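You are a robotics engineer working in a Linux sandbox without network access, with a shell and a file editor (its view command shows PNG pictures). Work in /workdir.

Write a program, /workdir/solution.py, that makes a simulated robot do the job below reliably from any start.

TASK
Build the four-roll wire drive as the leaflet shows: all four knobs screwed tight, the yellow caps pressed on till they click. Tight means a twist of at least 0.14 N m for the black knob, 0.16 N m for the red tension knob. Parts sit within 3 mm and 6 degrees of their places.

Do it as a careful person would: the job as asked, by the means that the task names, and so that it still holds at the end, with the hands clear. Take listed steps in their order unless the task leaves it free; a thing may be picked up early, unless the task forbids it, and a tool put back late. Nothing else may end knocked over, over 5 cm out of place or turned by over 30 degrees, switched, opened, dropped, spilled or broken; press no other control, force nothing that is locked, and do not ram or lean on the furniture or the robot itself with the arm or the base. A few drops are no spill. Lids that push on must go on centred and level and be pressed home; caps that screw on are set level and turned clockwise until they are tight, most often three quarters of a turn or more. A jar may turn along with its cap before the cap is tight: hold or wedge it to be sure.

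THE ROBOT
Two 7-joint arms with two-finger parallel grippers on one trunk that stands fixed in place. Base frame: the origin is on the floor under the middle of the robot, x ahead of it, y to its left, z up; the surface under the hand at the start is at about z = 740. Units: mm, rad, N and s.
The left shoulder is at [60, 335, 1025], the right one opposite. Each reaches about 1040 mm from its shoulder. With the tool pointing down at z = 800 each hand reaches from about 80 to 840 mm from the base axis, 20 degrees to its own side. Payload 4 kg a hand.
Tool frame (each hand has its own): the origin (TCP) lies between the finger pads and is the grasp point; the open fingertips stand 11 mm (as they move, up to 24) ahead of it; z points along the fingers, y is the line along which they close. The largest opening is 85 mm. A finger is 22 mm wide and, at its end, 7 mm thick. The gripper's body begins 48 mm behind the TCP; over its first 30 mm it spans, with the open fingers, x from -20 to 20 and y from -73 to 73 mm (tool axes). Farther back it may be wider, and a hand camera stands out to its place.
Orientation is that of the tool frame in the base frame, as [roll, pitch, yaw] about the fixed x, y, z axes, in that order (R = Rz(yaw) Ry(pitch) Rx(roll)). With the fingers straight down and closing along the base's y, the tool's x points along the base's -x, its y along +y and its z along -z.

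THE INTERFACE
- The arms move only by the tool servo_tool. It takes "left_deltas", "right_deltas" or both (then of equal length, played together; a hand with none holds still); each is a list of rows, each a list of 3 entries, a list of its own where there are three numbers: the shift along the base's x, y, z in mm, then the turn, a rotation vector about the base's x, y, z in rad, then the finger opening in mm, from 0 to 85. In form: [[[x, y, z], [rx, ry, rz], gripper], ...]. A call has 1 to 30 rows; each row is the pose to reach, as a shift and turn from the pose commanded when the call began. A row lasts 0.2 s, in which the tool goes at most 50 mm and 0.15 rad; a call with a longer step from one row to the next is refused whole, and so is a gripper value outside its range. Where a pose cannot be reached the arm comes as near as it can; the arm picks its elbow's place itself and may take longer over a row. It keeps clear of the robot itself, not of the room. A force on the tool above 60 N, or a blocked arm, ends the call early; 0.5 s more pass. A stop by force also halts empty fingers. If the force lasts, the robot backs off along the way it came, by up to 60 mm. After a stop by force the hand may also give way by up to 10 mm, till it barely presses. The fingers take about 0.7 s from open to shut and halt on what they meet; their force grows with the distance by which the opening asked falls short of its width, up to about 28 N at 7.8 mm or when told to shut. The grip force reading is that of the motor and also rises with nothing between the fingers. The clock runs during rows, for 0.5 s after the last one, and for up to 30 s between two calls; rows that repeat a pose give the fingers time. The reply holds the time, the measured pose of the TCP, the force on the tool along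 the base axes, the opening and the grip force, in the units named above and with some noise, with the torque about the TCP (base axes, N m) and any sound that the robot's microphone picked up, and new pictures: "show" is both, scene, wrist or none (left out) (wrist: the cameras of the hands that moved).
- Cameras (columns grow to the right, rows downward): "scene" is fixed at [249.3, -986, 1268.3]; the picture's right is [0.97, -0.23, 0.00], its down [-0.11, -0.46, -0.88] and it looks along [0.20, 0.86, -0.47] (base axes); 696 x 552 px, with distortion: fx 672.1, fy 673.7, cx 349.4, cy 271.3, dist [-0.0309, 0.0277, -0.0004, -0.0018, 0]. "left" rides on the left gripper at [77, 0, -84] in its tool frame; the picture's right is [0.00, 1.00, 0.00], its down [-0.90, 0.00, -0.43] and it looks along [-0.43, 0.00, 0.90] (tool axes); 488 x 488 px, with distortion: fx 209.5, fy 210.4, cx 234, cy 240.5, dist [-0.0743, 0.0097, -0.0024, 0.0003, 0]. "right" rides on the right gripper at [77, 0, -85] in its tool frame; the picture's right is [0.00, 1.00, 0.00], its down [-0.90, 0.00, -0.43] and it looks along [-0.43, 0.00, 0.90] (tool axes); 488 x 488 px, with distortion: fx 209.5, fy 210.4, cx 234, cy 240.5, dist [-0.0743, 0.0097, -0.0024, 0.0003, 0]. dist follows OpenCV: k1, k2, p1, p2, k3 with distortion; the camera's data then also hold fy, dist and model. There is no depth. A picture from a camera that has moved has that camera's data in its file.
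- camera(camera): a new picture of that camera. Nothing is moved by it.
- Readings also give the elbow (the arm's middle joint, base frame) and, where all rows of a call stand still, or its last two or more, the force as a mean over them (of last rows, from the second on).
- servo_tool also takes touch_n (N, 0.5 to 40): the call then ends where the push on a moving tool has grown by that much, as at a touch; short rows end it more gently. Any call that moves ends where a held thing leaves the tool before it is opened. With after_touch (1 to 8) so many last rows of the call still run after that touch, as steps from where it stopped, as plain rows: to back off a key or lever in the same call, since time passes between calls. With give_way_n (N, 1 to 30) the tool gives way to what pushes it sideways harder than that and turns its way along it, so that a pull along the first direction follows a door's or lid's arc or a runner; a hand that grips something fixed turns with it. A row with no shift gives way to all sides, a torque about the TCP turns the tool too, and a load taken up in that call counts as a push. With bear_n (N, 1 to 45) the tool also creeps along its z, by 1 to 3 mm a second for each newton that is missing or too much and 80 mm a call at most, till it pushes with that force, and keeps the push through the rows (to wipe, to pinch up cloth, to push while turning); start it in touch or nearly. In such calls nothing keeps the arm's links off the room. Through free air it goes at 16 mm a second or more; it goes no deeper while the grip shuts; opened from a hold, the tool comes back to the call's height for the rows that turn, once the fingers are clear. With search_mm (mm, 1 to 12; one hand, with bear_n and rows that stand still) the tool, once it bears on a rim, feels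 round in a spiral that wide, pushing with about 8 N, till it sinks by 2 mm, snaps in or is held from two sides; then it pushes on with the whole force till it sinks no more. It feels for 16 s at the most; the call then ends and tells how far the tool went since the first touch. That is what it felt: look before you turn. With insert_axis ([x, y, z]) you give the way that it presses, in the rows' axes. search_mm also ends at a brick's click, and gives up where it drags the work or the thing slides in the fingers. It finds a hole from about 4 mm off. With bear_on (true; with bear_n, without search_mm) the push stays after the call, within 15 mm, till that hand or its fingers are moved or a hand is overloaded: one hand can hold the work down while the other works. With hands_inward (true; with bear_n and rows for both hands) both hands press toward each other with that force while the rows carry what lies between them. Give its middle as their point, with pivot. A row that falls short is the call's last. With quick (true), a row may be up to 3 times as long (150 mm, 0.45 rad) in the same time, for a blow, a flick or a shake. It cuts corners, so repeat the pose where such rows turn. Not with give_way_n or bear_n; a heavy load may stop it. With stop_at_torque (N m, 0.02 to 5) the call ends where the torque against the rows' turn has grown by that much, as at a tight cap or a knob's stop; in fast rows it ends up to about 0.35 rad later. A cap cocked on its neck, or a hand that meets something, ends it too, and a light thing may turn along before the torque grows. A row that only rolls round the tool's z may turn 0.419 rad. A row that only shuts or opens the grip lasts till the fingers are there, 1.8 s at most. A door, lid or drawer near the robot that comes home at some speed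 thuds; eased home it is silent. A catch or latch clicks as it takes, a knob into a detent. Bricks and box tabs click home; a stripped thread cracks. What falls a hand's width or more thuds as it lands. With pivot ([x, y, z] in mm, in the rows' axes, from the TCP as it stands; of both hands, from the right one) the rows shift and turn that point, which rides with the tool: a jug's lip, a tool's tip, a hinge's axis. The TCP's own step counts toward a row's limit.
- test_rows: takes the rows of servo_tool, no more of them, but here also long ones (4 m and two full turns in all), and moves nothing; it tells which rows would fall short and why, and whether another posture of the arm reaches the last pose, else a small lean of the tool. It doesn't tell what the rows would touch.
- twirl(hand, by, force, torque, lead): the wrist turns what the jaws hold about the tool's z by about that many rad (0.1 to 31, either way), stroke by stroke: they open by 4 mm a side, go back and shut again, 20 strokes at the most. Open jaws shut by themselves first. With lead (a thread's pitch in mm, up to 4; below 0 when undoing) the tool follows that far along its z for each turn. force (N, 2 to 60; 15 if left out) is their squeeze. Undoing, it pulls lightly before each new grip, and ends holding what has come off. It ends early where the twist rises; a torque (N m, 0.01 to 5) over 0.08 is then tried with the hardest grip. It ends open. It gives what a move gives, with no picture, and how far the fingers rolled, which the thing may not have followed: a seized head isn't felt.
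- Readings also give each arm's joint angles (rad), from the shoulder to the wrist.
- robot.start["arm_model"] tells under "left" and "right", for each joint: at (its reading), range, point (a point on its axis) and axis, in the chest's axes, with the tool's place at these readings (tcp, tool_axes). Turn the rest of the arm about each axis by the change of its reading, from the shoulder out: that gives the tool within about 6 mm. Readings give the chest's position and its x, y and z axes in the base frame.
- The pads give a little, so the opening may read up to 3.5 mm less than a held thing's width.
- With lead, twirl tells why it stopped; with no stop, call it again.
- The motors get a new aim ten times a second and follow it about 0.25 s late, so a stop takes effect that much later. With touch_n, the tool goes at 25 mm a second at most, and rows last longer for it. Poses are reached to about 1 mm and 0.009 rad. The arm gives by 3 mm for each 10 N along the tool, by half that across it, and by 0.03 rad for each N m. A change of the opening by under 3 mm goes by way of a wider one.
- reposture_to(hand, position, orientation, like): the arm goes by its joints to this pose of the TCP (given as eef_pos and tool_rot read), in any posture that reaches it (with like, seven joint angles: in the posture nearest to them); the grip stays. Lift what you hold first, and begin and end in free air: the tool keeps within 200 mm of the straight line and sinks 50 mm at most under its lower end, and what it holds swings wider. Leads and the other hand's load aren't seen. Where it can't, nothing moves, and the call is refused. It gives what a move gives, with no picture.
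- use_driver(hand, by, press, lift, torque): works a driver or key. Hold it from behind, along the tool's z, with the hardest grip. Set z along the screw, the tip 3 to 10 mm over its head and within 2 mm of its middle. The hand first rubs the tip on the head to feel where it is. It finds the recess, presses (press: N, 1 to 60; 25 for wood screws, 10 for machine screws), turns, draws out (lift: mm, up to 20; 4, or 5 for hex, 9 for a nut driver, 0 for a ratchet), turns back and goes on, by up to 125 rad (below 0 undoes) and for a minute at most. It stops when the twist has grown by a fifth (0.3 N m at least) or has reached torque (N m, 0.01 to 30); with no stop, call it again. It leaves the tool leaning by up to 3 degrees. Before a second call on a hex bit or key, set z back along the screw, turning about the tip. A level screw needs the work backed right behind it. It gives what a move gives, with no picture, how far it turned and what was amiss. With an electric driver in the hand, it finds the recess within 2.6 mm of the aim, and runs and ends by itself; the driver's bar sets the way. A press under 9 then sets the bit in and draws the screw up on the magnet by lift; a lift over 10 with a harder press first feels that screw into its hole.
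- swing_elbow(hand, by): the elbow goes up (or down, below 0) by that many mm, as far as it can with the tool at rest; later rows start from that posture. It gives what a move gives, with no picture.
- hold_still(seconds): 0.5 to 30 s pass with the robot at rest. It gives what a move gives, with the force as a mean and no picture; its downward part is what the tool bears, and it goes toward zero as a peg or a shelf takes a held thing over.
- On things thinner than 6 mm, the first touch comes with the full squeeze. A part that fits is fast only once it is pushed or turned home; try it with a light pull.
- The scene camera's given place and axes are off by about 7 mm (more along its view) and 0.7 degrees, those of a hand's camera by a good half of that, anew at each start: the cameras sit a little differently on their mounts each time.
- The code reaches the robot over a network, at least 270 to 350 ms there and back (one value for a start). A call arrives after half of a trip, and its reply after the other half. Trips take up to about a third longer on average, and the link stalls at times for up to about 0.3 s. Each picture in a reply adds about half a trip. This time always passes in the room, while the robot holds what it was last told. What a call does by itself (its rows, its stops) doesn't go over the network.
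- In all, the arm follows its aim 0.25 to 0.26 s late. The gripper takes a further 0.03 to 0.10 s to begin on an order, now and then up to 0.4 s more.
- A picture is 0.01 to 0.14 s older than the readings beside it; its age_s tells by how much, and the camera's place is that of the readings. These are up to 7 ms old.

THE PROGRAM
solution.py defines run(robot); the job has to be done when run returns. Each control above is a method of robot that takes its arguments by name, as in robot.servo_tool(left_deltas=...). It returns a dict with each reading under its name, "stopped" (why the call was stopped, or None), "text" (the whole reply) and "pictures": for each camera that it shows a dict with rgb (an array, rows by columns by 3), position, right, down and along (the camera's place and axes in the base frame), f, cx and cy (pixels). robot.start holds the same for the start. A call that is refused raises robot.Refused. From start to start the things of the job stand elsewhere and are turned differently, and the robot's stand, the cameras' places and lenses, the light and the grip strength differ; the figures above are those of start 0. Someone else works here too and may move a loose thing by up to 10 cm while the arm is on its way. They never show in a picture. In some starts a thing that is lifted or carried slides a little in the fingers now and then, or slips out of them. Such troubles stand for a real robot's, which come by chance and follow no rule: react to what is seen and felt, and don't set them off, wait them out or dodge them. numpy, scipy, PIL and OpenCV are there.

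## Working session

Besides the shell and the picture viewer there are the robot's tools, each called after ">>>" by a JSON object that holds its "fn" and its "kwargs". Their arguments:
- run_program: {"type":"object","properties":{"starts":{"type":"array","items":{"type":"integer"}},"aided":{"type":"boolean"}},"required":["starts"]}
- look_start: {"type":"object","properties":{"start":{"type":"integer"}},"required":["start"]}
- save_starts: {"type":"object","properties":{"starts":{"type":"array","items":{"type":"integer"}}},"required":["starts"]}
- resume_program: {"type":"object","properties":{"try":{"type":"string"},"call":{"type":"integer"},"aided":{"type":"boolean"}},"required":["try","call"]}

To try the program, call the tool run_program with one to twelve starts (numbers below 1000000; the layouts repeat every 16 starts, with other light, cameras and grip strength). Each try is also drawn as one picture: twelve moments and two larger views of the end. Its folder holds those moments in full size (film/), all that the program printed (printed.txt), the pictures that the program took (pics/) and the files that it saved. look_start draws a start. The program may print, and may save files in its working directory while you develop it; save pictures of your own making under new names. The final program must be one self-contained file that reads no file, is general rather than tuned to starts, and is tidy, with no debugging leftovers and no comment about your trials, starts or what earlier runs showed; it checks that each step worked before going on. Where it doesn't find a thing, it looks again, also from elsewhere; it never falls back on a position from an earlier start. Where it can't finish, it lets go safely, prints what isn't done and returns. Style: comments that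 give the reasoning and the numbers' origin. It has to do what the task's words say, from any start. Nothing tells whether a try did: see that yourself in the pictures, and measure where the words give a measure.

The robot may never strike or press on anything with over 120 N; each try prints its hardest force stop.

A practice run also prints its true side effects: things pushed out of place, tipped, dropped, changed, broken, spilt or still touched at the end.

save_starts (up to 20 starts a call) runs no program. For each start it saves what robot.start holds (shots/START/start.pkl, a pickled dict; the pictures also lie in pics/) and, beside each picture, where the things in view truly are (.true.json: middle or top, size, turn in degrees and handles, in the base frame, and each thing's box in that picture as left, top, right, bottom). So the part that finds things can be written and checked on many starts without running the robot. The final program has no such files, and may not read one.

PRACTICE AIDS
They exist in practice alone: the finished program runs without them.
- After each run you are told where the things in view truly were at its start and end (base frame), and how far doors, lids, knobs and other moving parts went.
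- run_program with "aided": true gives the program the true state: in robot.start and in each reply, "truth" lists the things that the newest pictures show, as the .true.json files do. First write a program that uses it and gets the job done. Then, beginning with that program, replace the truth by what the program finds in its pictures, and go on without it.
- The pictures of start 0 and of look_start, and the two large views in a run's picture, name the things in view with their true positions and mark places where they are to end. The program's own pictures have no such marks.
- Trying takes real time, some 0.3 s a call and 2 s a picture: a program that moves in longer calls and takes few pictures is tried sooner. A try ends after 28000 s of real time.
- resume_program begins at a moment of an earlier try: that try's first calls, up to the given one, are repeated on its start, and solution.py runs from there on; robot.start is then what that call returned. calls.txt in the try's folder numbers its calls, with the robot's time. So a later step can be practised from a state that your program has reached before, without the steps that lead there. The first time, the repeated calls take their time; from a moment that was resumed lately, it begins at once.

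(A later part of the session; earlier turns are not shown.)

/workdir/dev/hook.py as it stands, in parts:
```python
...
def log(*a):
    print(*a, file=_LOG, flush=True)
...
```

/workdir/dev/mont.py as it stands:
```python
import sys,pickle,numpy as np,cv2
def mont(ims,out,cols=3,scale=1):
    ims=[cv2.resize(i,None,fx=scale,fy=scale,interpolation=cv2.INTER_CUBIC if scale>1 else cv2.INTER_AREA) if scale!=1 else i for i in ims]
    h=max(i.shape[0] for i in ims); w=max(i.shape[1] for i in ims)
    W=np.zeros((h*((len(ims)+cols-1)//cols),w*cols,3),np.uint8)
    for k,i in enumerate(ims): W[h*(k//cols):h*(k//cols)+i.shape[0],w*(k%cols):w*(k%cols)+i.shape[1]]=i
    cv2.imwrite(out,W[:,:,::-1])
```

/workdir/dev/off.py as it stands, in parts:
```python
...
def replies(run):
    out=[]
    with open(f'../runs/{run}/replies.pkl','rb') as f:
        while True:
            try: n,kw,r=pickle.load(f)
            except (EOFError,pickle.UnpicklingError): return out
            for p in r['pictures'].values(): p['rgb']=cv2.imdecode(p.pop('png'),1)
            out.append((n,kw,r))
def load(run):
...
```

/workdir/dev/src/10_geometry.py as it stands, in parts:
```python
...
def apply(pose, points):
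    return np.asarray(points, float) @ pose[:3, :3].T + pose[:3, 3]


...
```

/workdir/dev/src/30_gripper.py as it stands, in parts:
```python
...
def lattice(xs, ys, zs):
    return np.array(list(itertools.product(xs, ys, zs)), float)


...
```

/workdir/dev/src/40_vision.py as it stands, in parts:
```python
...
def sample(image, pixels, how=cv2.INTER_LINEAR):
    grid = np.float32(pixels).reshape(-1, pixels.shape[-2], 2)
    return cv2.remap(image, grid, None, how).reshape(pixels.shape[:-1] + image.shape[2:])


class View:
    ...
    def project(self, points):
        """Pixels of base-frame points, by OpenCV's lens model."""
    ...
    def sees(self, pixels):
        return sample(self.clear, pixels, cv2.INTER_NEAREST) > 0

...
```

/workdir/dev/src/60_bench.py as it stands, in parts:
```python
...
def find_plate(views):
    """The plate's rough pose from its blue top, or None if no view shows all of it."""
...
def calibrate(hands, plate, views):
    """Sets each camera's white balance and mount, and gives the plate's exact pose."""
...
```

```bash
cd /workdir/dev; cat hook.py off.py sm.py t_det.py t_m.py build.sh ed.py
```

```text
# ======================= development harness (not part of the solution)
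import pickle as _pk, time as _time, traceback as _tb
_LOG = open('log.txt', 'w')
def log(*a):
    print(*a, file=_LOG, flush=True)
def note(tag, **k):
    _pk.dump(('note', tag, dict(k, pictures={})), PROXY._f); PROXY._f.flush()
def truth_near(p):
    T = [t for t in (PROXY.last.get('truth') or []) if 'centre' in t]
    if not T: return ''
    t = min(T, key=lambda t: norm(np.array(t['centre']) - p))
    if norm(np.array(t['centre']) - p) > 25: return ''
    return 'TRUE %s d=%s tilt %s yaw %s' % (t['name'].split()[-1], (np.array(t['centre']) - p).round(1), t.get('tilt'), t.get('yaw'))
np.set_printoptions(suppress=True, linewidth=200)
class _Proxy:
    def __init__(s, robot):
        s._r = robot; s.start = robot.start; s.Refused = robot.Refused; s._n = 0; s._t0 = _time.time()
        s._f = open('replies.pkl', 'wb'); s._known = set(robot.start); s._save('start', {}, robot.start)
    def _save(s, name, kw, r):
        q = dict(r)
        q['pictures'] = {c: {k: v for k, v in p.items() if k != 'rgb'} | {'png': cv2.imencode('.png', p['rgb'], [cv2.IMWRITE_PNG_COMPRESSION, 1])[1]} for c, p in (r.get('pictures') or {}).items()}
        _pk.dump((name, kw, q), s._f); s._f.flush()
    def __getattr__(s, name):
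        f = getattr(s._r, name)
        def call(**kw):
            try: r = f(**kw)
            except s.Refused as e:
                log('REFUSED', name, e); raise
            if r.get('clock', 0) > globals().get('LIMIT', 1500): raise TimeoutError('dev time limit')
            s._n += 1; s._save(name, kw, r); s.last = r if 'clock' in r else getattr(s, 'last', None)
            opts = {k: (len(v) if k.endswith('deltas') else v) for k, v in kw.items()}
            if 'left_eef_pos' not in r:
                log(' ', s._n, name, opts, r['text'][:300].replace('\n', ' | ')); return r
            extra = [l for l in r['text'].split('\n') if l.split(':')[0] not in s._known and 'allow a turn' not in l and 'mean force' not in l]
            for h in ('left', 'right'):
                if h + '_deltas' in kw or kw.get('hand') == h:
                    o = {k: v for k, v in opts.items() if not k.endswith('deltas') and k != 'hand'}
                    log(' ', s._n, f"{r['clock']}s/{_time.time()-s._t0:.0f}", h[0].upper(), opts.get(h + '_deltas', name), o or '', r[h + '_eef_pos'], 'F', r.get(h + '_mean force', r[h + '_ft_force']), 'Tz', r[h + '_wrist_torque'][2], 'g', r[h + '_finger_gap'], r[h + '_finger_force'], 'j', [round(j, 1) for j in r[h + '_joint angles'][2:]], extra or '', r['stopped'] if r['stopped'] and not any(r['stopped'] in e for e in extra) else '')
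            return r
        return call
_run = run
def run(robot):
    global PROXY
    PROXY = _Proxy(robot)
    try: _run(PROXY)
    except Exception:
        log(_tb.format_exc()); print(_tb.format_exc()[-600:])
    log('cpu', _time.process_time(), 'real', _time.time() - PROXY._t0)
import glob,pickle,sys,time,types,os
os.chdir('/workdir/dev')
exec(compile(''.join(open(f).read() for f in sorted(glob.glob('src/*.py'))),'SOL','exec'))
open('SOL','w').write(''.join(open(f).read() for f in sorted(glob.glob('src/*.py'))))
from mont import mont
np.set_printoptions(suppress=True,precision=2,linewidth=200)
def replies(run):
    out=[]
    with open(f'../runs/{run}/replies.pkl','rb') as f:
        while True:
            try: n,kw,r=pickle.load(f)
            except (EOFError,pickle.UnpicklingError): return out
            for p in r['pictures'].values(): p['rgb']=cv2.imdecode(p.pop('png'),1)
            out.append((n,kw,r))
def load(run):
    R=replies(run); robot=types.SimpleNamespace(start=R[0][2])
    hands=[Hand(robot,n) for n in ('left','right')]; views=[h.view for h in hands]; truth={}
    for v in views: v.call=0
    for i,(n,kw,r) in enumerate(R):
        for t in r.get('truth',[]): truth[(t['name'],tuple(t['centre']))]=t
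        for h in hands:
            if i and h.name in r['pictures']:
                h.take(r,h.aim); h.view.call=i; h.view.truth=r.get('truth'); views.append(h.view)
    return hands,views,list(truth.values())
def draw(v,items,sc=3,at=None,half=40):
    im=cv2.resize(v.picture['rgb'],None,fx=sc,fy=sc,interpolation=cv2.INTER_CUBIC)
    for solids,T in items:
        for u in (Edges(solids,T,v).pixels+.5)*sc-.5: im[int(round(u[1])):int(round(u[1]))+2,int(round(u[0])):int(round(u[0]))+2]=(0,255,0)
    if at is not None:
        u=np.clip(v.project(np.array([at]))[0].astype(int),half,488-half); im=im[(u[1]-half)*sc:(u[1]+half)*sc,(u[0]-half)*sc:(u[0]+half)*sc]
    return im.copy()
def replay(run):
    """Yields (tag, note dict, latest view) with calibrated hands."""
    R=replies(run); robot=types.SimpleNamespace(start=R[0][2]); hands=[Hand(robot,n) for n in ('left','right')]; views=[]; out=[]; n=0
    for name,kw,r in R[1:]:
        if name=='note':
            if kw=='bench':
                for h,(a,b) in zip(hands,r['cams']): h.mount,h.gain=a,b
            out.append((kw,r,list(views))); continue
        n+=1
        new=[]
        for h in hands:
            if h.name in r['pictures']:
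                h.take(r,h.aim); h.view.call=n; h.view.truth=r.get('truth'); new.append(h.view)
        views+=sorted(new,key=lambda v:-v.eye[2] if len(out) else 0)
    return hands,out
import sys,re,glob
for run in sys.argv[1:]:
  for d in sorted(glob.glob(f'/workdir/runs/{run}*')):
    print('==',d.split('/')[-1]); cur=''; last=''
    for l in open(d+'/log.txt'):
        l=re.sub(r' +',' ',l.rstrip().replace('[ ','[').replace('np.float64',''))
        if l.startswith(' ') and l.split()[0].isdigit(): last=' '.join(l.split()[:2])
        if l.startswith('====='): cur=' '.join(l.split('[')[0].split()[1:])
        m=re.search(r'd=\[(.*?)\]',l); off=m and max(abs(float(x)) for x in m.group(1).split())>2 and cur.split()[-1] in l
        w=l.split()[0] if l.split() else ''
        show=off or w in('SETBACK','PRESS','REFUSED','Traceback','STRAY') or 'Error' in l or 'SLID' in l or 'heard' in l and 'snap' not in l or w=='left' and float(l.split()[1])>2.5 or w=='stock' and not l.endswith('18 []') or 'out of reach' in l or w=='placed' and (abs(float(l.split()[2]))>2 or float(l.split()[4])<0.4)
        if w=='twists': v=l.split('[')[1].strip(']').split(); print('  tw',len(v),*v[-3:],end='')
        if w=='final' and '-f' in sys.argv: print(l.replace('(','').replace(')',''))
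        if show: print(' ',last.split('/')[0],cur,'|',l[:170])
    print('  END',last)
from off import *
crops=[]
for run in sys.argv[1:]:
    hands,views,truth=load(run); views=views[:14]
    truth=list({(t['name'],tuple(t['centre'])):t for v in views[2:] for t in v.truth or []}.values())
    t=time.time(); P=calibrate(hands,find_plate(views[:2]),views); t1=time.time(); B=Bench(P,views[2:]); t2=time.time()
    print('==',run,P[:3,3],'%.4f'%yaw_of(P),'foot',np.array(B.foot))
    errs=[]; ident=B.identify
    def spy(p,vs,kinds):
        B.free=None; part=ident(p,vs,kinds)
        if part is None:
            print('  none',p.mean(0),len(p),len(vs),[(r.kind.name,round(r.merit),r.colour.round(2),r.edges.round(2)) for r in B.rivals[:1]])
            if B.rivals: crops.extend(draw(v,[(B.best.kind.solids,B.best.pose)],3,B.best.pose[:3,3],30) for v in (vs*3)[:3])
            return
        b=B.best
        tr=min(truth,key=lambda t:norm(t['centre']-part.middle),default=dict(centre=np.zeros(3),yaw=0)); e=part.middle-tr['centre']
        other=next((r for r in B.rivals if r.kind is not part.kind or (angle_between(r.pose[:3,2],part.pose[:3,2])>.7) or (part.kind.name=='pressure arm' and r.pose[:3,0]@part.pose[:3,0]<0)),None)
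        ey=np.degrees(wrap(yaw_of(part.pose)-np.radians(tr['yaw']),part.kind.period)) if part.kind.period else 0
        known=norm(e)<20; tl=np.degrees(tilt_of(part.pose))
        bad=known and (norm(e)>1.6 or abs(ey)>4 or abs(tl-tr['tilt'])>3 or tr['name'].split()[-1]!=part.kind.name.split()[-1] or tr['name'][:5]!=part.kind.name[:5]) or b.colour<0.6 or b.edges<0.42 or (other and other.merit>0.98*b.merit) or (not known and tl>0.1) or b is B.free
        if known: errs.append(e)
        if bad:
            print(f"  {part.kind.name:20s}",part.middle.round(),(tr['name'],e.round(1),'tilt',tr['tilt'],'dyaw',round(ey)) if known else '-','tilt %.0f'%tl,'sc %.0f %.2f %.2f'%(B.rivals[0].merit,B.rivals[0].colour,B.rivals[0].edges),B.free and 'free %.0f %.2f tilt %.0f'%(B.free.merit,B.free.edges,np.degrees(tilt_of(B.free.pose))),'next',other and (other.kind.name,round(other.merit),round(np.degrees(tilt_of(other.pose)))),len(part.views))
            crops.extend(draw(v,[(part.kind.solids,part.pose)],3,part.middle,30) for v in (part.views*3)[:3])
        return part
    B.identify=spy; B.take_stock(views[2:])
    print('  counts',[sum(p.kind is k for p in B.loose)-len(k.seats) for k in KINDS],'err',np.mean(errs,0),np.std(errs,0),'t %.1f %.1f %.1f'%(t1-t,t2-t1,time.time()-t2))
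if crops: mont(crops[:90],f'../pics/b{sys.argv[1][-1]}.png',9)
from off import *
out=[]
for run in sys.argv[1:]:
    hands,notes=replay(run); _,n,views=notes[0]
    B=Bench(n['plate'],views)
    pts=apply(B.plate,np.dstack([GRID,np.full(GRID.shape[:2],-48)])); tot=0;w=1e-6
    for v in views:
        px=v.project(pts); st=unit(v.eye-pts)[...,2]; k=(v.sees(px)&(st>.55))*st**4
        tot=tot+k[...,None]*sample(v.picture['rgb'],px); w=w+k
    im=np.uint8(tot/w[...,None])
    for m,c in ((B.open,(0,255,0)),(B.fixed>B.ground,(255,0,0))):
        im[m&~ndimage.binary_erosion(m)]=c
    for p,_ in B.patches(views):
        m=np.zeros(im.shape[:2],bool); m[cells(p)]=1; im[m&~ndimage.binary_erosion(m)]=(255,0,255)
    out.append(im[::-1,::-1])
mont(out,'../pics/a.png',2)
#!/bin/bash
# usage: build.sh [extra files...]  -> solution.py with the harness;  build.sh final -> clean
cd /workdir/dev
if [ "$1" = final ]; then cat src/*.py | grep -v '# DEV$' > ../solution.py; else cat src/*.py "$@" hook.py > ../solution.py; fi
python3 -m py_compile ../solution.py && wc -l ../solution.py
def sub(f,a,b):
    import glob
    f=glob.glob(f'/workdir/dev/src/{f}*')[0]
    s=open(f).read(); assert s.count(a)==1,(f,a,s.count(a)); open(f,'w').write(s.replace(a,b))
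```

```bash
cd /workdir; python3 dev/sm.py 010 -f
```

```text
== 010_start17
  19 77.6s white gear | SETBACK the fingers did not close on it as they should
  24 94.9s white gear | stock 17 ['black knob']
  66 231.7s white wire guide | placed rise inf 0.93 0.31 TRUE guide d=[0.8 0.4 0.1] tilt 0 yaw 90.0
  69 241.2s white wire guide | PRESS -0.4
  tw 4 0.2 0.23 0.25  tw 6 0.21 0.23 0.27  tw 8 0.26 0.23 0.34  tw 12 0.21 0.27 0.38final [0.1, 0.57, 0.62, inf, 0.55, 0.59, 0.0, 0.72, 0.63, -0.1, 0.61, 0.46, -0.4, 0.61, 0.66, -0.2, 0.75, 0.63, inf, 0.53, 0.64, inf, 0.54, 0.58, 0.4, 0.76, 0.46, 0.2, 0.76, 0.46, -0.5, 0.62, 0.54, -0.9, 0.62, 0.44, -0.0, 0.86, 0.71, -0.4, 0.8, 0.63, 0.2, 0.89, 0.6, 0.2, 0.89, 0.61, 0.1, 0.94, 0.73, -1.0, 0.92, 0.83]
  END 267 895.8s/1980
== 010_start18
  6 19.6s  | stock 3 ['white gear', 'brass pinion', 'brass wire guide', 'white wire guide', 'pressure arm', 'grooved drive roll', 'black pressure roll', 'yellow axle cap', 'black knob
  8 33.6s white gear |  8 33.6s/51 L 14 {'show': 'wrist'} [684.0, 191.4, 1049.8] F [0.4, -0.1, -0.7] Tz 0.04 g 85.2 0.2 j [0.1, 0.4, -0.1, 1.8, -0.2] ['right hand out of reach, approached as fa
  8 33.6s white gear |  8 33.6s/51 R 14 {'show': 'wrist'} [674.6, -108.4, 1051.2] F [0.4, 0.2, 0.3] Tz -0.02 g 84.9 0.0 j [-0.1, 0.1, 0.1, 2.0, -0.3] ['right hand out of reach, approached as fa
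  10 43.6s white gear | stock 5 ['white gear', 'brass pinion', 'brass wire guide', 'pressure arm', 'grooved drive roll', 'black pressure roll', 'yellow axle cap', 'black knob', 'red tension knob
  13 64.0s white gear |  13 64.0s/100 L 17 {'show': 'wrist'} [713.0, 210.5, 993.1] F [0.3, -0.1, 0.0] Tz 0.01 g 85.2 0.1 j [0.3, 0.4, -0.2, 1.7, -1.3] ['right hand out of reach, approached as fa
  13 64.0s white gear |  13 64.0s/100 R 17 {'show': 'wrist'} [712.3, -262.4, 1052.2] F [-0.5, 0.2, 0.6] Tz 0.0 g 84.9 0.0 j [1.4, 0.0, -1.3, 2.1, -1.3] ['right hand out of reach, approached as f
  14 68.4s white gear | stock 3 ['white gear', 'brass pinion', 'brass wire guide', 'white wire guide', 'pressure arm', 'grooved drive roll', 'black pressure roll', 'yellow axle cap', 'black knob
  24 108.4s white gear |  24 108.4s/156 L 14 {'show': 'wrist'} [671.5, 227.2, 974.5] F [-0.1, 0.1, 0.8] Tz 0.02 g 85.1 0.0 j [0.1, 0.8, -0.1, 1.5, -0.1] ['right hand out of reach, approached as f
  24 108.4s white gear |  24 108.4s/156 R 14 {'show': 'wrist'} [664.3, -72.9, 1052.6] F [0.6, -0.7, -0.3] Tz 0.0 g 84.9 0.1 j [1.2, 0.0, -1.2, 2.0, -0.4] ['right hand out of reach, approached as 
  26 116.3s white gear | stock 5 ['white gear', 'brass pinion', 'pressure arm', 'grooved drive roll', 'black pressure roll', 'yellow axle cap', 'black knob', 'red tension knob']
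  29 136.6s white gear |  29 136.6s/190 L 17 {'show': 'wrist'} [688.2, 237.7, 974.4] F [0.0, 0.4, 1.3] Tz -0.03 g 85.1 0.0 j [0.3, 0.8, -0.2, 1.5, -1.2] ['right hand out of reach, approached as f
  29 136.6s white gear |  29 136.6s/190 R 17 {'show': 'wrist'} [687.3, -138.3, 1051.8] F [-0.1, 0.2, 0.0] Tz 0.03 g 84.9 0.1 j [1.2, 0.0, -1.2, 2.0, -1.5] ['right hand out of reach, approached as
  30 140.8s white gear | stock 4 ['white gear', 'brass pinion', 'brass wire guide', 'white wire guide', 'pressure arm', 'grooved drive roll', 'black pressure roll', 'yellow axle cap', 'black knob
  30 140.8s white gear | SETBACK none is in sight
  34 163.5s white gear | stock 3 ['white gear', 'brass wire guide', 'white wire guide', 'pressure arm', 'grooved drive roll', 'black pressure roll', 'yellow axle cap', 'black knob', 'red tension 
  38 184.2s white gear | stock 3 ['white gear', 'brass pinion', 'brass wire guide', 'white wire guide', 'pressure arm', 'grooved drive roll', 'black pressure roll', 'yellow axle cap', 'black knob
  38 184.2s white gear | SETBACK none is in sight
  42 205.0s white gear | stock 4 ['white gear', 'brass wire guide', 'pressure arm', 'grooved drive roll', 'black pressure roll', 'yellow axle cap', 'black knob', 'red tension knob']
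  46 225.5s white gear | stock 2 ['white gear', 'brass pinion', 'brass wire guide', 'white wire guide', 'pressure arm', 'grooved drive roll', 'black pressure roll', 'yellow axle cap', 'black knob
  46 225.5s white gear | SETBACK none is in sight
  50 246.2s white gear | stock 4 ['white gear', 'brass pinion', 'brass wire guide', 'white wire guide', 'pressure arm', 'grooved drive roll', 'black pressure roll', 'yellow axle cap', 'black knob
  54 268.8s white gear | stock 4 ['white gear', 'brass pinion', 'brass wire guide', 'white wire guide', 'pressure arm', 'grooved drive roll', 'black pressure roll', 'yellow axle cap', 'black knob
  54 268.8s white gear | SETBACK none is in sight
  56 283.3s white gear |  56 283.3s/372 L 14 {'show': 'wrist'} [686.6, 190.2, 1053.2] F [-0.6, -0.5, 0.0] Tz 0.03 g 85.1 0.0 j [0.9, 0.3, -0.7, 1.9, -0.1] ['right hand out of reach, approached as
  56 283.3s white gear |  56 283.3s/372 R 14 {'show': 'wrist'} [676.4, -111.7, 1053.6] F [-0.2, 0.3, 0.0] Tz -0.01 g 84.9 0.0 j [0.8, 0.1, -0.8, 2.0, -0.3] ['right hand out of reach, approached a
  58 291.1s white gear | stock 5 ['white gear', 'brass pinion', 'white wire guide', 'pressure arm', 'grooved drive roll', 'black pressure roll', 'yellow axle cap', 'black knob', 'red tension knob
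  61 309.0s white gear |  61 309.0s/403 L 17 {'show': 'wrist'} [715.7, 210.6, 991.5] F [-0.6, 0.3, -0.5] Tz 0.02 g 85.1 0.2 j [1.1, 0.4, -1.0, 1.9, -1.2] ['right hand out of reach, approached as 
  61 309.0s white gear |  61 309.0s/403 R 17 {'show': 'wrist'} [715.7, -244.9, 1050.0] F [0.1, -0.1, -0.1] Tz -0.03 g 84.9 0.0 j [1.6, 0.0, -1.6, 2.0, -1.3] ['right hand out of reach, approached 
  62 313.8s white gear | stock 3 ['white gear', 'brass pinion', 'brass wire guide', 'white wire guide', 'pressure arm', 'grooved drive roll', 'black pressure roll', 'yellow axle cap', 'black knob
  62 313.8s white gear | SETBACK none is in sight
  64 327.8s white gear |  64 327.8s/427 L 14 {'show': 'wrist'} [669.9, 230.5, 975.1] F [-0.8, 1.3, 0.5] Tz 0.02 g 85.1 0.0 j [0.9, 0.9, -0.7, 1.6, 0.2] ['right hand out of reach, approached as fa
  64 327.8s white gear |  64 327.8s/427 R 14 {'show': 'wrist'} [662.4, -72.0, 1054.5] F [0.3, 0.4, 0.4] Tz 0.01 g 84.9 0.1 j [1.1, 0.0, -1.1, 2.0, -0.4] ['right hand out of reach, approached as f
  66 335.7s white gear | stock 4 ['white gear', 'brass pinion', 'brass wire guide', 'pressure arm', 'grooved drive roll', 'black pressure roll', 'yellow axle cap', 'black knob', 'red tension knob
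  69 354.4s white gear |  69 354.4s/459 L 17 {'show': 'wrist'} [689.3, 238.2, 975.5] F [0.4, 0.0, 0.1] Tz 0.0 g 85.1 0.1 j [1.2, 0.8, -0.9, 1.7, -1.0] ['right hand out of reach, approached as far
  69 354.4s white gear |  69 354.4s/459 R 17 {'show': 'wrist'} [687.8, -128.4, 1049.5] F [0.2, 0.3, 0.7] Tz -0.02 g 84.9 0.1 j [1.2, 0.0, -1.2, 2.0, -1.5] ['right hand out of reach, approached as
  70 359.2s white gear | stock 4 ['white gear', 'brass pinion', 'brass wire guide', 'pressure arm', 'grooved drive roll', 'black pressure roll', 'yellow axle cap', 'black knob', 'red tension knob
  70 359.2s white gear | SETBACK none is in sight
  74 379.6s white gear | stock 3 ['white gear', 'brass pinion', 'white wire guide', 'pressure arm', 'grooved drive roll', 'black pressure roll', 'yellow axle cap', 'black knob', 'red tension knob
  78 400.4s white gear | stock 3 ['white gear', 'brass pinion', 'brass wire guide', 'white wire guide', 'pressure arm', 'grooved drive roll', 'black pressure roll', 'yellow axle cap', 'black knob
  78 400.4s white gear | SETBACK none is in sight
  82 421.1s white gear | stock 4 ['white gear', 'brass wire guide', 'pressure arm', 'grooved drive roll', 'black pressure roll', 'yellow axle cap', 'black knob', 'red tension knob']
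  86 441.1s white gear | stock 4 ['white gear', 'brass pinion', 'white wire guide', 'pressure arm', 'grooved drive roll', 'black pressure roll', 'yellow axle cap', 'black knob', 'red tension knob
  86 441.1s white gear | SETBACK none is in sight
  90 462.3s white gear | stock 5 ['white gear', 'brass pinion', 'white wire guide', 'pressure arm', 'grooved drive roll', 'black pressure roll', 'yellow axle cap', 'black knob', 'red tension knob
  94 483.3s white gear | stock 4 ['white gear', 'brass pinion', 'brass wire guide', 'white wire guide', 'pressure arm', 'grooved drive roll', 'black pressure roll', 'yellow axle cap', 'black knob
  94 483.3s white gear | SETBACK none is in sight
  96 495.7s white gear |  96 495.7s/617 L 14 {'show': 'wrist'} [684.6, 190.0, 1052.1] F [-0.1, 0.0, -0.6] Tz 0.01 g 85.1 0.2 j [0.9, 0.4, -0.7, 1.9, -0.1] ['right hand out of reach, approached as
  96 495.7s white gear |  96 495.7s/617 R 14 {'show': 'wrist'} [677.0, -111.7, 1052.9] F [0.0, 0.8, 0.3] Tz -0.01 g 84.9 0.0 j [0.9, 0.0, -0.8, 2.0, -0.3] ['right hand out of reach, approached as
  98 503.6s white gear | stock 5 ['white gear', 'brass pinion', 'white wire guide', 'pressure arm', 'grooved drive roll', 'black pressure roll', 'yellow axle cap', 'black knob', 'red tension knob
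  101 522.3s white gear |  101 522.3s/646 L 17 {'show': 'wrist'} [716.9, 211.3, 990.3] F [0.0, -0.6, 0.5] Tz 0.02 g 85.1 0.0 j [1.1, 0.4, -1.0, 1.9, -1.2] ['right hand out of reach, approached as 
  101 522.3s white gear |  101 522.3s/646 R 17 {'show': 'wrist'} [714.4, -273.7, 1052.7] F [-0.3, -0.7, 0.6] Tz -0.02 g 84.9 0.0 j [1.4, 0.0, -1.3, 2.0, -1.3] ['right hand out of reach, approached
  102 527.4s white gear | stock 3 ['white gear', 'brass pinion', 'brass wire guide', 'white wire guide', 'pressure arm', 'grooved drive roll', 'black pressure roll', 'yellow axle cap', 'black knob
  102 527.4s white gear | SETBACK none is in sight
  105 548.2s white gear |  105 548.2s/679 L 16 {'show': 'wrist'} [670.1, 335.9, 976.4] F [0.2, -0.2, 0.1] Tz 0.01 g 85.1 0.0 j [0.9, 0.9, -0.7, 1.6, 0.4] ['right hand out of reach, approached as f
  105 548.2s white gear |  105 548.2s/679 R 16 {'show': 'wrist'} [669.2, -72.9, 1044.9] F [-0.2, 0.3, 0.5] Tz 0.02 g 84.9 0.1 j [1.5, 0.0, -1.5, 2.0, -0.4] ['right hand out of reach, approached as
  106 553.1s white gear | stock 3 ['white gear', 'brass pinion', 'white wire guide', 'pressure arm', 'grooved drive roll', 'black pressure roll', 'yellow axle cap', 'black knob', 'red tension knob
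  109 572.6s white gear |  109 572.6s/708 L 17 {'show': 'wrist'} [689.4, 235.7, 974.5] F [0.3, -0.1, 0.4] Tz 0.02 g 85.1 0.0 j [1.2, 0.8, -0.9, 1.7, -1.0] ['right hand out of reach, approached as 
  109 572.6s white gear |  109 572.6s/708 R 17 {'show': 'wrist'} [687.5, -123.4, 1049.3] F [0.8, 0.0, 1.0] Tz 0.02 g 84.9 0.0 j [1.4, 0.0, -1.4, 2.0, -1.5] ['right hand out of reach, approached as
  110 577.4s white gear | stock 2 ['white gear', 'brass pinion', 'brass wire guide', 'white wire guide', 'pressure arm', 'grooved drive roll', 'black pressure roll', 'yellow axle cap', 'black knob
  110 577.4s white gear | SETBACK none is in sight
  114 601.6s white gear | stock 3 ['white gear', 'brass wire guide', 'white wire guide', 'pressure arm', 'grooved drive roll', 'black pressure roll', 'yellow axle cap', 'black knob', 'red tension 
  118 623.5s white gear | stock 3 ['white gear', 'brass pinion', 'brass wire guide', 'white wire guide', 'pressure arm', 'grooved drive roll', 'black pressure roll', 'yellow axle cap', 'black knob
  118 623.5s white gear | SETBACK none is in sight
  118 623.5s white gear | Traceback (most recent call last):
  END 118 623.5s/774
== 010_start19
  tw 6 0.25 0.23 0.27  tw 4 0.21 0.25 0.22  tw 16 0.21 0.25 0.21  tw 14 0.24 0.23 0.28final [-0.2, 0.59, 0.57, -0.3, 0.6, 0.51, -0.2, 0.71, 0.64, -0.7, 0.65, 0.65, -0.8, 0.63, 0.73, -0.4, 0.73, 0.75, -0.7, 0.56, 0.68, inf, 0.54, 0.65, 0.1, 0.77, 0.55, 0.2, 0.82, 0.53, -0.7, 0.63, 0.52, -0.8, 0.63, 0.6, -0.3, 0.83, 0.73, -0.3, 0.8, 0.75, -0.2, 0.89, 0.71, -0.2, 0.84, 0.66, -0.7, 0.94, 0.83, -0.4, 0.94, 0.86]
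  END 268 904.0s/1972
== 010_start21
  49 149.2s white wire guide | placed rise -1.0 0.88 0.35 TRUE guide d=[0.2 0.3 0.2] tilt 0 yaw 90.0
  91 278.6s black pressure roll | SETBACK it is no longer where it was seen
  125 377.3s black knob | seen [506.4 190. 763.9] 1.57 score 0.82 0.72 TRUE knob d=[-2.4 0. -0.9] tilt 90 yaw -61.0
  130 391.8s black knob | held [1.26 0.14 0.02 0.45] [-0.64 2.88 0.03 0.66] SLID TRUE knob d=[0.2 1.4 0.8] tilt 2 yaw 165.0
  tw 6 0.22 0.2 0.5  tw 4 0.19 0.23 0.25  tw 6 0. -0.02 -0.01  tw 8 0.19 0.24 0.33  tw 8 0.23 0.33 0.3final [0.3, 0.59, 0.47, 0.3, 0.58, 0.52, 0.3, 0.72, 0.64, -0.5, 0.65, 0.47, -0.1, 0.6, 0.57, 0.2, 0.71, 0.56, -1.0, 0.55, 0.56, inf, 0.54, 0.63, 0.5, 0.78, 0.59, 1.1, 0.78, 0.6, inf, 0.62, 0.32, -0.2, 0.63, 0.39, -0.2, 0.8, 0.52, 0.2, 0.81, 0.52, 0.1, 0.9, 0.6, 0.6, 0.88, 0.64, -0.8, 0.94, 0.76, 0.1, 0.94, 0.82]
  END 268 871.1s/1911
== 010_start22
  14 60.7s white gear | SETBACK it is no longer where it was seen
  84 273.6s grooved drive roll | placed rise 0.4 0.97 0.39 TRUE roll d=[0.3 -0.3 -0.1] tilt 0 yaw 176.0
  98 312.4s black pressure roll | placed rise -0.2 0.88 0.39 TRUE roll d=[0.5 0.7 -0.1] tilt 0 yaw -65.0
  tw 3 0.24 0.26 0.27  tw 5 0.22 0.24 0.23  tw 9 0.22 0.23 0.31  tw 6 0.23 0.25 0.27  237 860.0s red tension knob | placed rise inf 0.90 0.17
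  239 865.4s red tension knob | PRESS -0.3
final [inf, 0.64, 0.34, 0.2, 0.6, 0.41, -0.1, 0.76, 0.58, -1.3, 0.7, 0.43, -0.8, 0.64, 0.45, inf, 0.76, 0.35, inf, 0.55, 0.46, -1.0, 0.55, 0.48, 0.1, 0.81, 0.43, 0.7, 0.8, 0.45, -1.0, 0.6, 0.35, inf, 0.62, 0.32, -0.2, 0.82, 0.45, inf, 0.79, 0.32, 0.8, 0.86, 0.45, 0.5, 0.86, 0.52, -1.7, 0.93, 0.63, 0.6, 0.93, 0.61]
  END 242 877.4s/2025
== 010_start29
  10 46.6s white gear | held [-0.03 -0.16 0. 0.55] [0.95 -1.63 0.01 0.64] SLID TRUE gear d=[0.4 -1.9 -1.6] tilt 0 yaw 69.0
  110 332.0s yellow axle cap | down [623.9 202.4 758.9] 1.49 TRUE cap d=[0.1 -2.4 -0.9] tilt 0 yaw 117.0
  tw 10 0.18 0.23 0.4  tw 9 0.19 0.24 0.25  tw 8 0.24 0.22 0.31  tw 7 0.22 0.28 0.29final [0.2, 0.58, 0.56, inf, 0.55, 0.55, 0.1, 0.72, 0.66, -0.2, 0.64, 0.74, 0.6, 0.57, 0.59, 0.3, 0.73, 0.69, inf, 0.52, 0.58, inf, 0.54, 0.7, 0.6, 0.78, 0.58, 0.6, 0.78, 0.57, -0.2, 0.63, 0.54, -0.3, 0.65, 0.57, -0.1, 0.8, 0.62, -0.1, 0.82, 0.71, 0.1, 0.89, 0.66, 0.2, 0.88, 0.63, -0.3, 0.95, 0.85, -0.4, 0.94, 0.82]
  END 283 928.4s/1945
== 010_start30
  tw 6 0.23 0.25 0.3  tw 6 0.25 0.16 0.29  tw 16 0.23 0.25 0.2  tw 16 0.2 0.2 0.17final [-0.1, 0.62, 0.57, -0.2, 0.6, 0.56, -0.0, 0.74, 0.66, -0.4, 0.7, 0.58, 0.6, 0.58, 0.68, -0.1, 0.73, 0.68, inf, 0.53, 0.66, inf, 0.54, 0.7, 0.1, 0.8, 0.5, 0.4, 0.8, 0.59, -0.7, 0.62, 0.52, -0.7, 0.65, 0.45, -0.1, 0.83, 0.72, -0.2, 0.81, 0.65, 0.1, 0.89, 0.69, 0.1, 0.87, 0.68, -0.2, 0.95, 0.84, -0.5, 0.94, 0.87]
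  END 264 846.5s/1889
== 010_start48
  78 231.3s grooved drive roll | placed rise 0.4 0.97 0.38 TRUE roll d=[-0.2 -0.4 0.3] tilt 0 yaw 132.0
  tw 6 0.19 0.18 0.37  155 479.8s black knob | held [-0.97 -0.07 -0. 0.53] [0.05 -1.93 -0.04 0.63] SLID TRUE knob d=[0.6 -0.7 -2. ] tilt 0 yaw 44.0
  tw 10 0.21 0.21 0.26  tw 6 0.21 0.27 0.32  tw 9 0.22 0.24 0.34final [0.1, 0.56, 0.6, inf, 0.53, 0.59, -0.3, 0.7, 0.65, -0.4, 0.62, 0.64, -0.7, 0.59, 0.66, 0.0, 0.7, 0.72, inf, 0.54, 0.67, inf, 0.53, 0.62, 0.1, 0.77, 0.58, 0.1, 0.76, 0.56, -0.3, 0.64, 0.54, -0.8, 0.63, 0.49, 0.0, 0.79, 0.73, -0.3, 0.79, 0.7, 0.2, 0.91, 0.69, -0.1, 0.91, 0.63, -0.1, 0.94, 0.87, -0.8, 0.94, 0.89]
  END 259 842.7s/1851
```

```bash
cd /workdir/dev; python3 t_det.py 010_start18; python3 t_m.py 010_start18
```

```text
== 010_start18 [584.4   39.76 799.89] -0.0006 foot [   0. -194. -390.   54.]
  none [-209.05   56.63] 190 4 [('white wire guide', 224, np.float64(0.75), np.float64(0.3))]
  none [-179.29   65.57] 14 4 [('yellow axle cap', -100, np.float64(0.25), np.float64(0.14))]
  none [-51.64 554.21] 2284 3 []
  none [-102.14  663.96] 402 2 []
  none [-130.96   80.96] 25 4 [('brass wire guide', -2, np.float64(0.48), np.float64(0.16))]
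  none [-79.24  90.13] 157 4 [('brass wire guide', 304, np.float64(0.75), np.float64(0.07))]
  none [-20.62 148.31] 337 4 [('brass pinion', 304, np.float64(0.66), np.float64(0.09))]
  none [ -4.15 619.37] 1168 3 []
  none [ -4.5 568.8] 20 3 [('brass wire guide', 346, np.float64(0.83), np.float64(0.25))]
  pressure arm         [588. 242. 767.] ('pressure arm', array([-0.8, -0.8, -0.1]), 'tilt', 0, 'dyaw', 0) tilt 0 sc 905 0.57 0.63 None next ('pressure arm', 812, 0) 4
  none [ 17.15 322.39] 87 3 [('yellow axle cap', 73, np.float64(0.54), np.float64(0.48))]
  none [ 26.63 138.04] 152 4 [('brass wire guide', 142, np.float64(0.72), np.float64(0.11))]
  none [ 32.5  190.88] 32 4 [('yellow axle cap', -35, np.float64(0.4), np.float64(0.14))]
  none [ 67.38 124.94] 207 0 [('brass pinion', 0, np.float64(0.0), np.float64(0.0))]
  none [ 78.04 213.21] 165 3 [('black knob', 11, np.float64(0.23), np.float64(0.88))]
  none [ 75.  238.5] 16 3 [('yellow axle cap', -27, np.float64(0.35), np.float64(0.23))]
  none [108.37 567.19] 832 1 []
  none [116.59 119.36] 361 4 [('brass pinion', -31, np.float64(0.49), np.float64(0.12))]
  none [106.92 135.15] 26 4 [('brass wire guide', 36, np.float64(0.49), np.float64(0.11))]
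  none [129.24 254.62] 29 3 [('brass wire guide', 58, np.float64(0.5), np.float64(0.32))]
  counts [-1, -1, -1, -1, -1, -2, -2, -2, -2, -2] err [-0.72 -0.44 -0.11] [0.28 0.27 0.  ] t 0.9 0.7 5.2
```

View /workdir/pics/a.png

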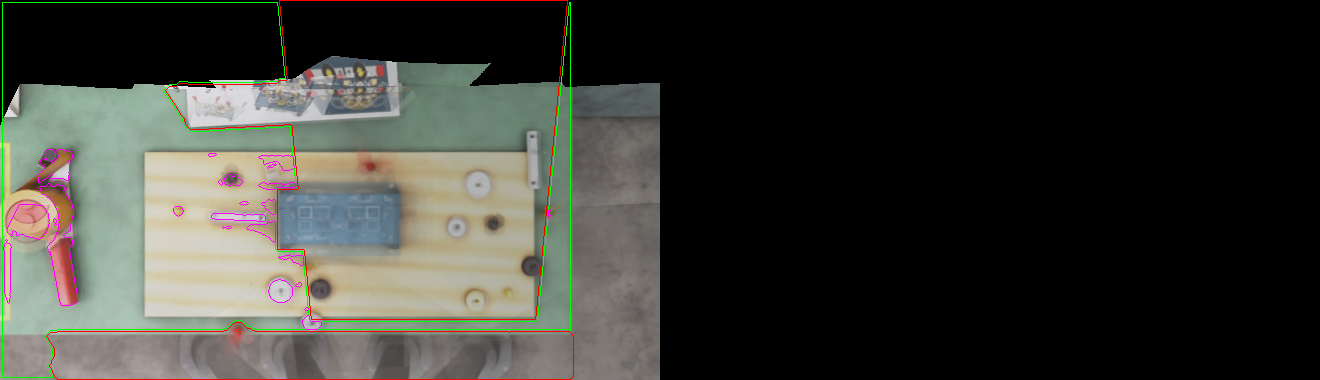

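```bash
cd /workdir/dev; cat > t_sat.py <<'E'
from off import *
import glob
runs=[d.split('/')[-1] for p in sys.argv[1:] for d in sorted(glob.glob(f'../runs/{p}*'))]
ims=[]
def replies_n(run,n):
    out=[]
    with open(f'../runs/{run}/replies.pkl','rb') as f:
        for _ in range(n):
            a,kw,r=pickle.load(f)
            for p in r['pictures'].values(): p['rgb']=cv2.imdecode(p.pop('png'),1)
            out.append((a,kw,r))
    return out
import off
off.replies=lambda run: replies_n(run,7)
for run in runs:
    hands,views,truth=load(run); views=views[:14]
    P=calibrate(hands,find_plate(views[:2]),views)
    for h in hands:
        row=[]
        for pts in (lattice(np.arange(-170,120,20),np.r_[-350:-170:20,190:370:20],(-50,)), lattice(np.arange(-170,120,20),(-420,-410,410,420),(-60,)), lattice(np.arange(-50,50,10),np.arange(-110,110,10),(0,))):
            c=[sample(v.picture['rgb'],px)[v.sees(px)] for v in views[-8:] if v.hand is h for px in [v.project(apply(P,pts))]]
            row.append(np.median(np.vstack(c),0))
        def tr(c):
            r,g,b=np.log(c*h.gain+10); return np.array([r-g,g-b-(r-g)/2,g])
        print(run,h.name[0],*[r.astype(int) for r in row],tr(row[1]),tr(row[2]))
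    ims.append(views[8].picture['rgb'])
mont([cv2.resize(i,None,fx=.5,fy=.5,interpolation=cv2.INTER_AREA) for i in ims],'../pics/a.png',6)
E
python3 t_sat.py 007 010 009
```

```text
007_start0 l [188 166 122] [113 136 119] [ 71  94 111] [-0.14  0.23  4.94] [-0.22 -0.01  4.6 ]
007_start0 r [189 160 118] [ 89 104  90] [ 85 107 123] [-0.14  0.23  4.72] [-0.21  0.01  4.74]
007_start1 l [214 180 128] [135 151 124] [ 93 114 126] [-0.1   0.23  4.94] [-0.18 -0.01  4.69]
007_start1 r [202 174 125] [ 95 107  87] [ 98 121 135] [-0.09  0.24  4.67] [-0.18 -0.    4.78]
007_start10 l [176 152 113] [103 123 112] [ 73  96 114] [-0.14  0.21  4.92] [-0.22  0.01  4.69]
007_start10 r [187 160 119] [ 88 107  93] [ 86 110 129] [-0.17  0.25  4.74] [-0.21  0.    4.76]
007_start11 l [166 137  97] [ 91 106  89] [67 83 94] [-0.17  0.24  4.89] [-0.22 -0.01  4.66]
007_start11 r [182 156 114] [ 90 109  94] [ 82 106 124] [-0.17  0.25  4.78] [-0.23  0.01  4.76]
007_start2 l [208 187 146] [125 150 136] [ 90 119 143] [-0.11  0.24  4.91] [-0.2   0.02  4.7 ]
007_start2 r [190 165 125] [ 86 100  86] [ 94 116 135] [-0.12  0.25  4.66] [-0.18  0.    4.8 ]
007_start3 l [155 136 103] [ 81 103  92] [ 61  83 101] [-0.18  0.26  4.86] [-0.25  0.01  4.66]
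007_start3 r [170 147 111] [ 82 102  93] [ 68  90 109] [-0.18  0.24  4.78] [-0.23  0.01  4.66]
007_start4 l [211 180 124] [125 142 116] [ 89 112 120] [-0.12  0.22  4.9 ] [-0.21  0.02  4.69]
007_start4 r [204 176 129] [109 120 103] [ 90 109 122] [-0.07  0.21  4.77] [-0.16  0.01  4.68]
007_start5 l [191 167 123] [ 98 120 104] [ 76 103 120] [-0.16  0.23  4.81] [-0.24  0.01  4.67]
007_start5 r [177 155 115] [72 89 77] [ 79 108 126] [-0.16  0.25  4.61] [-0.25  0.03  4.78]
007_start6 l [163 138  95] [ 88 106  87] [65 87 98] [-0.17  0.24  4.87] [-0.26 -0.    4.68]
007_start6 r [174 144  97] [68 78 62] [ 76  96 105] [-0.14  0.24  4.55] [-0.23 -0.    4.74]
007_start7 l [171 148 105] [ 99 118 101] [ 71  94 106] [-0.14  0.22  4.9 ] [-0.23  0.01  4.69]
007_start7 r [197 177 130] [ 95 118 102] [ 95 125 143] [-0.14  0.25  4.74] [-0.19  0.01  4.78]
007_start8 l [189 155 108] [105 121 100] [ 82  98 108] [-0.16  0.24  4.89] [-0.19 -0.01  4.69]
007_start8 r [198 166 117] [111 128 106] [ 82 105 119] [-0.13  0.22  4.88] [-0.22 -0.01  4.69]
007_start9 l [189 153 118] [104 121 111] [ 74  94 117] [-0.18  0.25  4.9 ] [-0.26  0.01  4.67]
007_start9 r [172 142 103] [76 90 77] [ 73  92 108] [-0.18  0.25  4.72] [-0.24 -0.01  4.74]
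010_start17 l [153 123  84] [83 96 77] [63 77 85] [-0.18  0.25  4.89] [-0.23 -0.02  4.68]
010_start17 r [167 142 100] [75 90 75] [ 68  91 105] [-0.16  0.25  4.7 ] [-0.26  0.01  4.71]
010_start18 l [211 205 184] [165 186 171] [116 147 171] [0.02 0.28 5.02] [-0.09  0.11  4.8 ]
010_start18 r [172 168 143] [104 124 110] [103 131 147] [-0.03  0.29  4.84] [-0.09  0.11  4.89]
010_start19 l [200 169 118] [122 141 116] [ 77 101 113] [-0.14  0.25  4.94] [-0.24  0.01  4.64]
010_start19 r [187 161 115] [ 87 106  86] [ 91 118 132] [-0.17  0.28  4.73] [-0.23  0.02  4.83]
010_start21 l [194 165 113] [101 119  97] [ 78 104 114] [-0.15  0.24  4.81] [-0.25  0.01  4.69]
010_start21 r [199 168 116] [79 92 73] [ 93 117 129] [-0.15  0.25  4.57] [-0.22 -0.    4.79]
010_start22 l [216 163 109] [129 136 108] [ 94 107 115] [-0.15  0.24  4.94] [-0.22 -0.    4.72]
010_start22 r [190 166 122] [ 83 101  86] [ 91 120 138] [-0.13  0.24  4.64] [-0.21  0.01  4.8 ]
010_start29 l [219 176 119] [123 138 111] [ 87 108 119] [-0.16  0.24  4.9 ] [-0.24 -0.    4.67]
010_start29 r [176 148 101] [71 83 66] [ 79 101 111] [-0.15  0.24  4.6 ] [-0.24 -0.01  4.78]
010_start30 l [191 164 121] [112 132 116] [ 79 104 122] [-0.14  0.22  4.92] [-0.23  0.    4.7 ]
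010_start30 r [207 181 136] [ 95 113  98] [ 98 125 146] [-0.13  0.26  4.68] [-0.2   0.02  4.77]
010_start48 l [195 160 112] [106 124 103] [ 75  94 107] [-0.16  0.25  4.87] [-0.22 -0.01  4.62]
010_start48 r [183 152 106] [ 88 103  86] [ 83 105 117] [-0.16  0.23  4.76] [-0.23  0.    4.77]
009_start12 l [191 165 121] [111 134 119] [ 76 104 125] [-0.16  0.22  4.91] [-0.26  0.    4.68]
009_start12 r [196 165 121] [ 84 100  84] [ 94 118 136] [-0.17  0.27  4.67] [-0.22  0.01  4.82]
009_start13 l [168 138  97] [ 97 113  95] [66 85 97] [-0.18  0.25  4.94] [-0.26  0.01  4.68]
009_start13 r [175 147 105] [79 92 77] [ 75  95 109] [-0.15  0.24  4.68] [-0.22 -0.01  4.71]
009_start15 l [180 149 104] [105 123 102] [ 70  90 101] [-0.16  0.24  4.93] [-0.23 -0.    4.64]
009_start15 r [201 171 122] [ 93 111  93] [ 92 119 134] [-0.15  0.25  4.71] [-0.23  0.01  4.78]
009_start4 l [211 180 124] [126 143 116] [ 90 114 123] [-0.11  0.22  4.9 ] [-0.21  0.01  4.7 ]
009_start4 r [204 175 127] [110 121 101] [ 92 112 125] [-0.08  0.23  4.78] [-0.17  0.01  4.71]
```

View /workdir/pics/a.png

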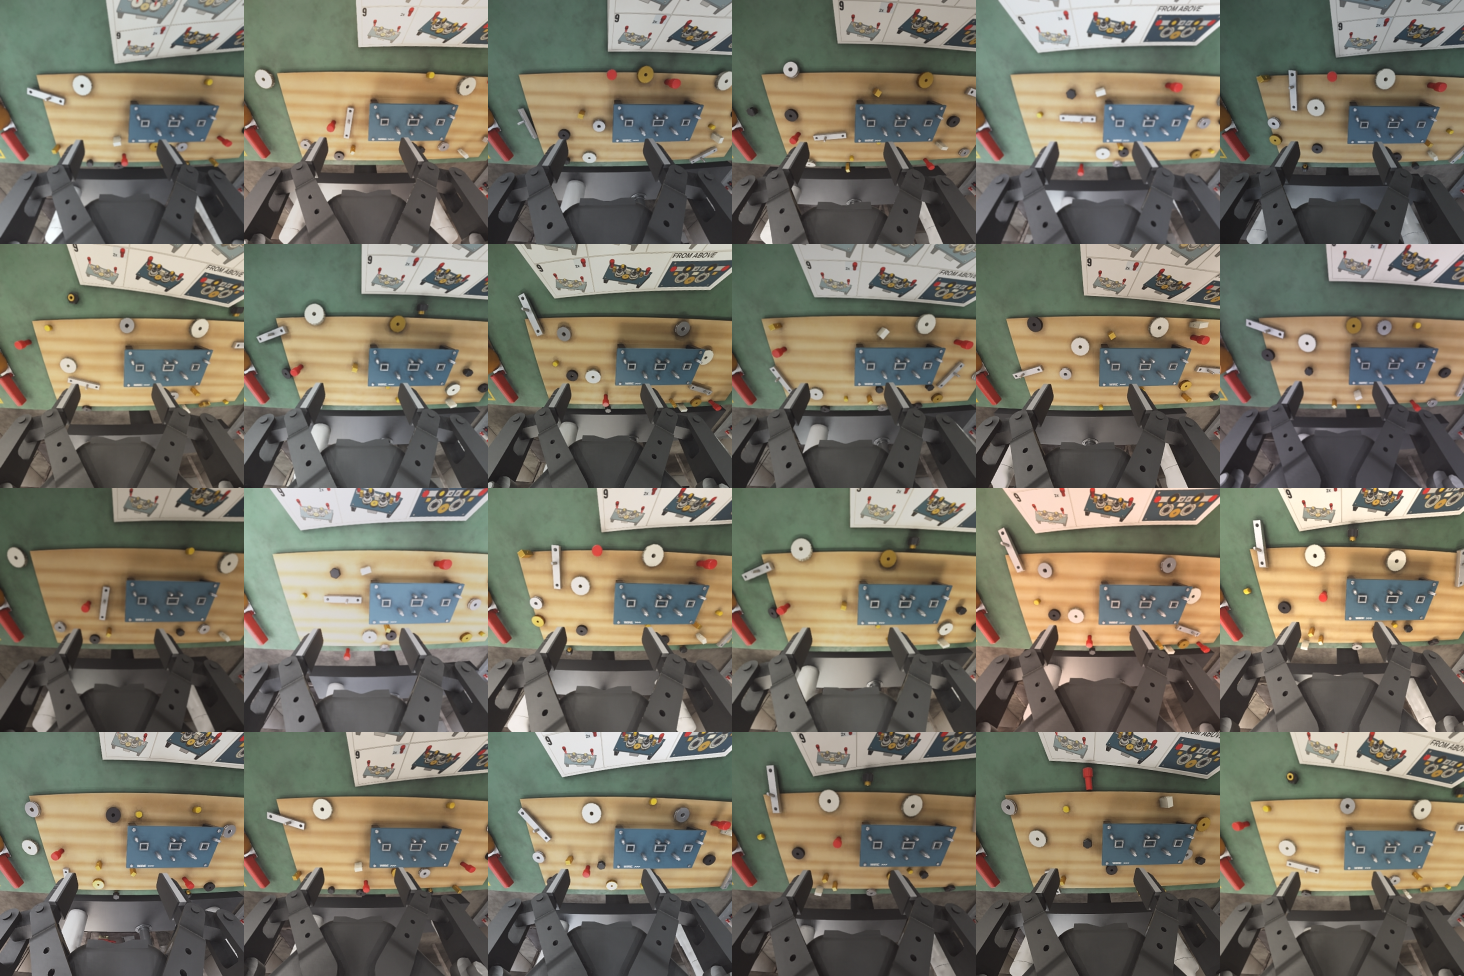

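```bash
cd /workdir/dev; cat > t_x.py <<'E'
from off import *
hands,views,truth=load('010_start18')
mont([v.picture['rgb'] for v in (views[0],views[2],views[6],views[1],views[3],views[7])],'../pics/a.png',3)
for v in views[:14]: print(v.hand.name, np.percentile(v.picture['rgb'].reshape(-1,3),[50,95,99,99.9],axis=0).astype(int).tolist())
E
python3 t_x.py
```

```text
left [[136, 136, 131], [194, 190, 191], [200, 196, 197], [205, 204, 207]]
right [[131, 135, 130], [180, 180, 177], [182, 183, 182], [202, 204, 203]]
left [[150, 158, 144], [202, 200, 203], [207, 206, 210], [217, 216, 219]]
right [[134, 150, 142], [198, 196, 193], [200, 200, 196], [210, 212, 211]]
left [[130, 141, 133], [208, 203, 207], [214, 213, 217], [220, 219, 223]]
right [[113, 130, 118], [186, 185, 182], [188, 187, 187], [190, 191, 191]]
left [[148, 149, 146], [234, 228, 214], [238, 233, 231], [241, 237, 240]]
right [[112, 118, 112], [178, 176, 160], [183, 183, 178], [185, 186, 186]]
left [[141, 148, 139], [221, 218, 220], [226, 225, 230], [230, 228, 233]]
right [[104, 118, 106], [176, 175, 165], [179, 180, 180], [181, 182, 182]]
left [[145, 160, 146], [214, 209, 208], [217, 214, 218], [223, 218, 220]]
right [[100, 102, 99], [171, 167, 148], [173, 172, 170], [175, 176, 176]]
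left [[144, 138, 132], [214, 208, 197], [223, 213, 210], [226, 217, 218]]
right [[105, 102, 98], [173, 170, 147], [176, 174, 160], [177, 176, 177]]
```

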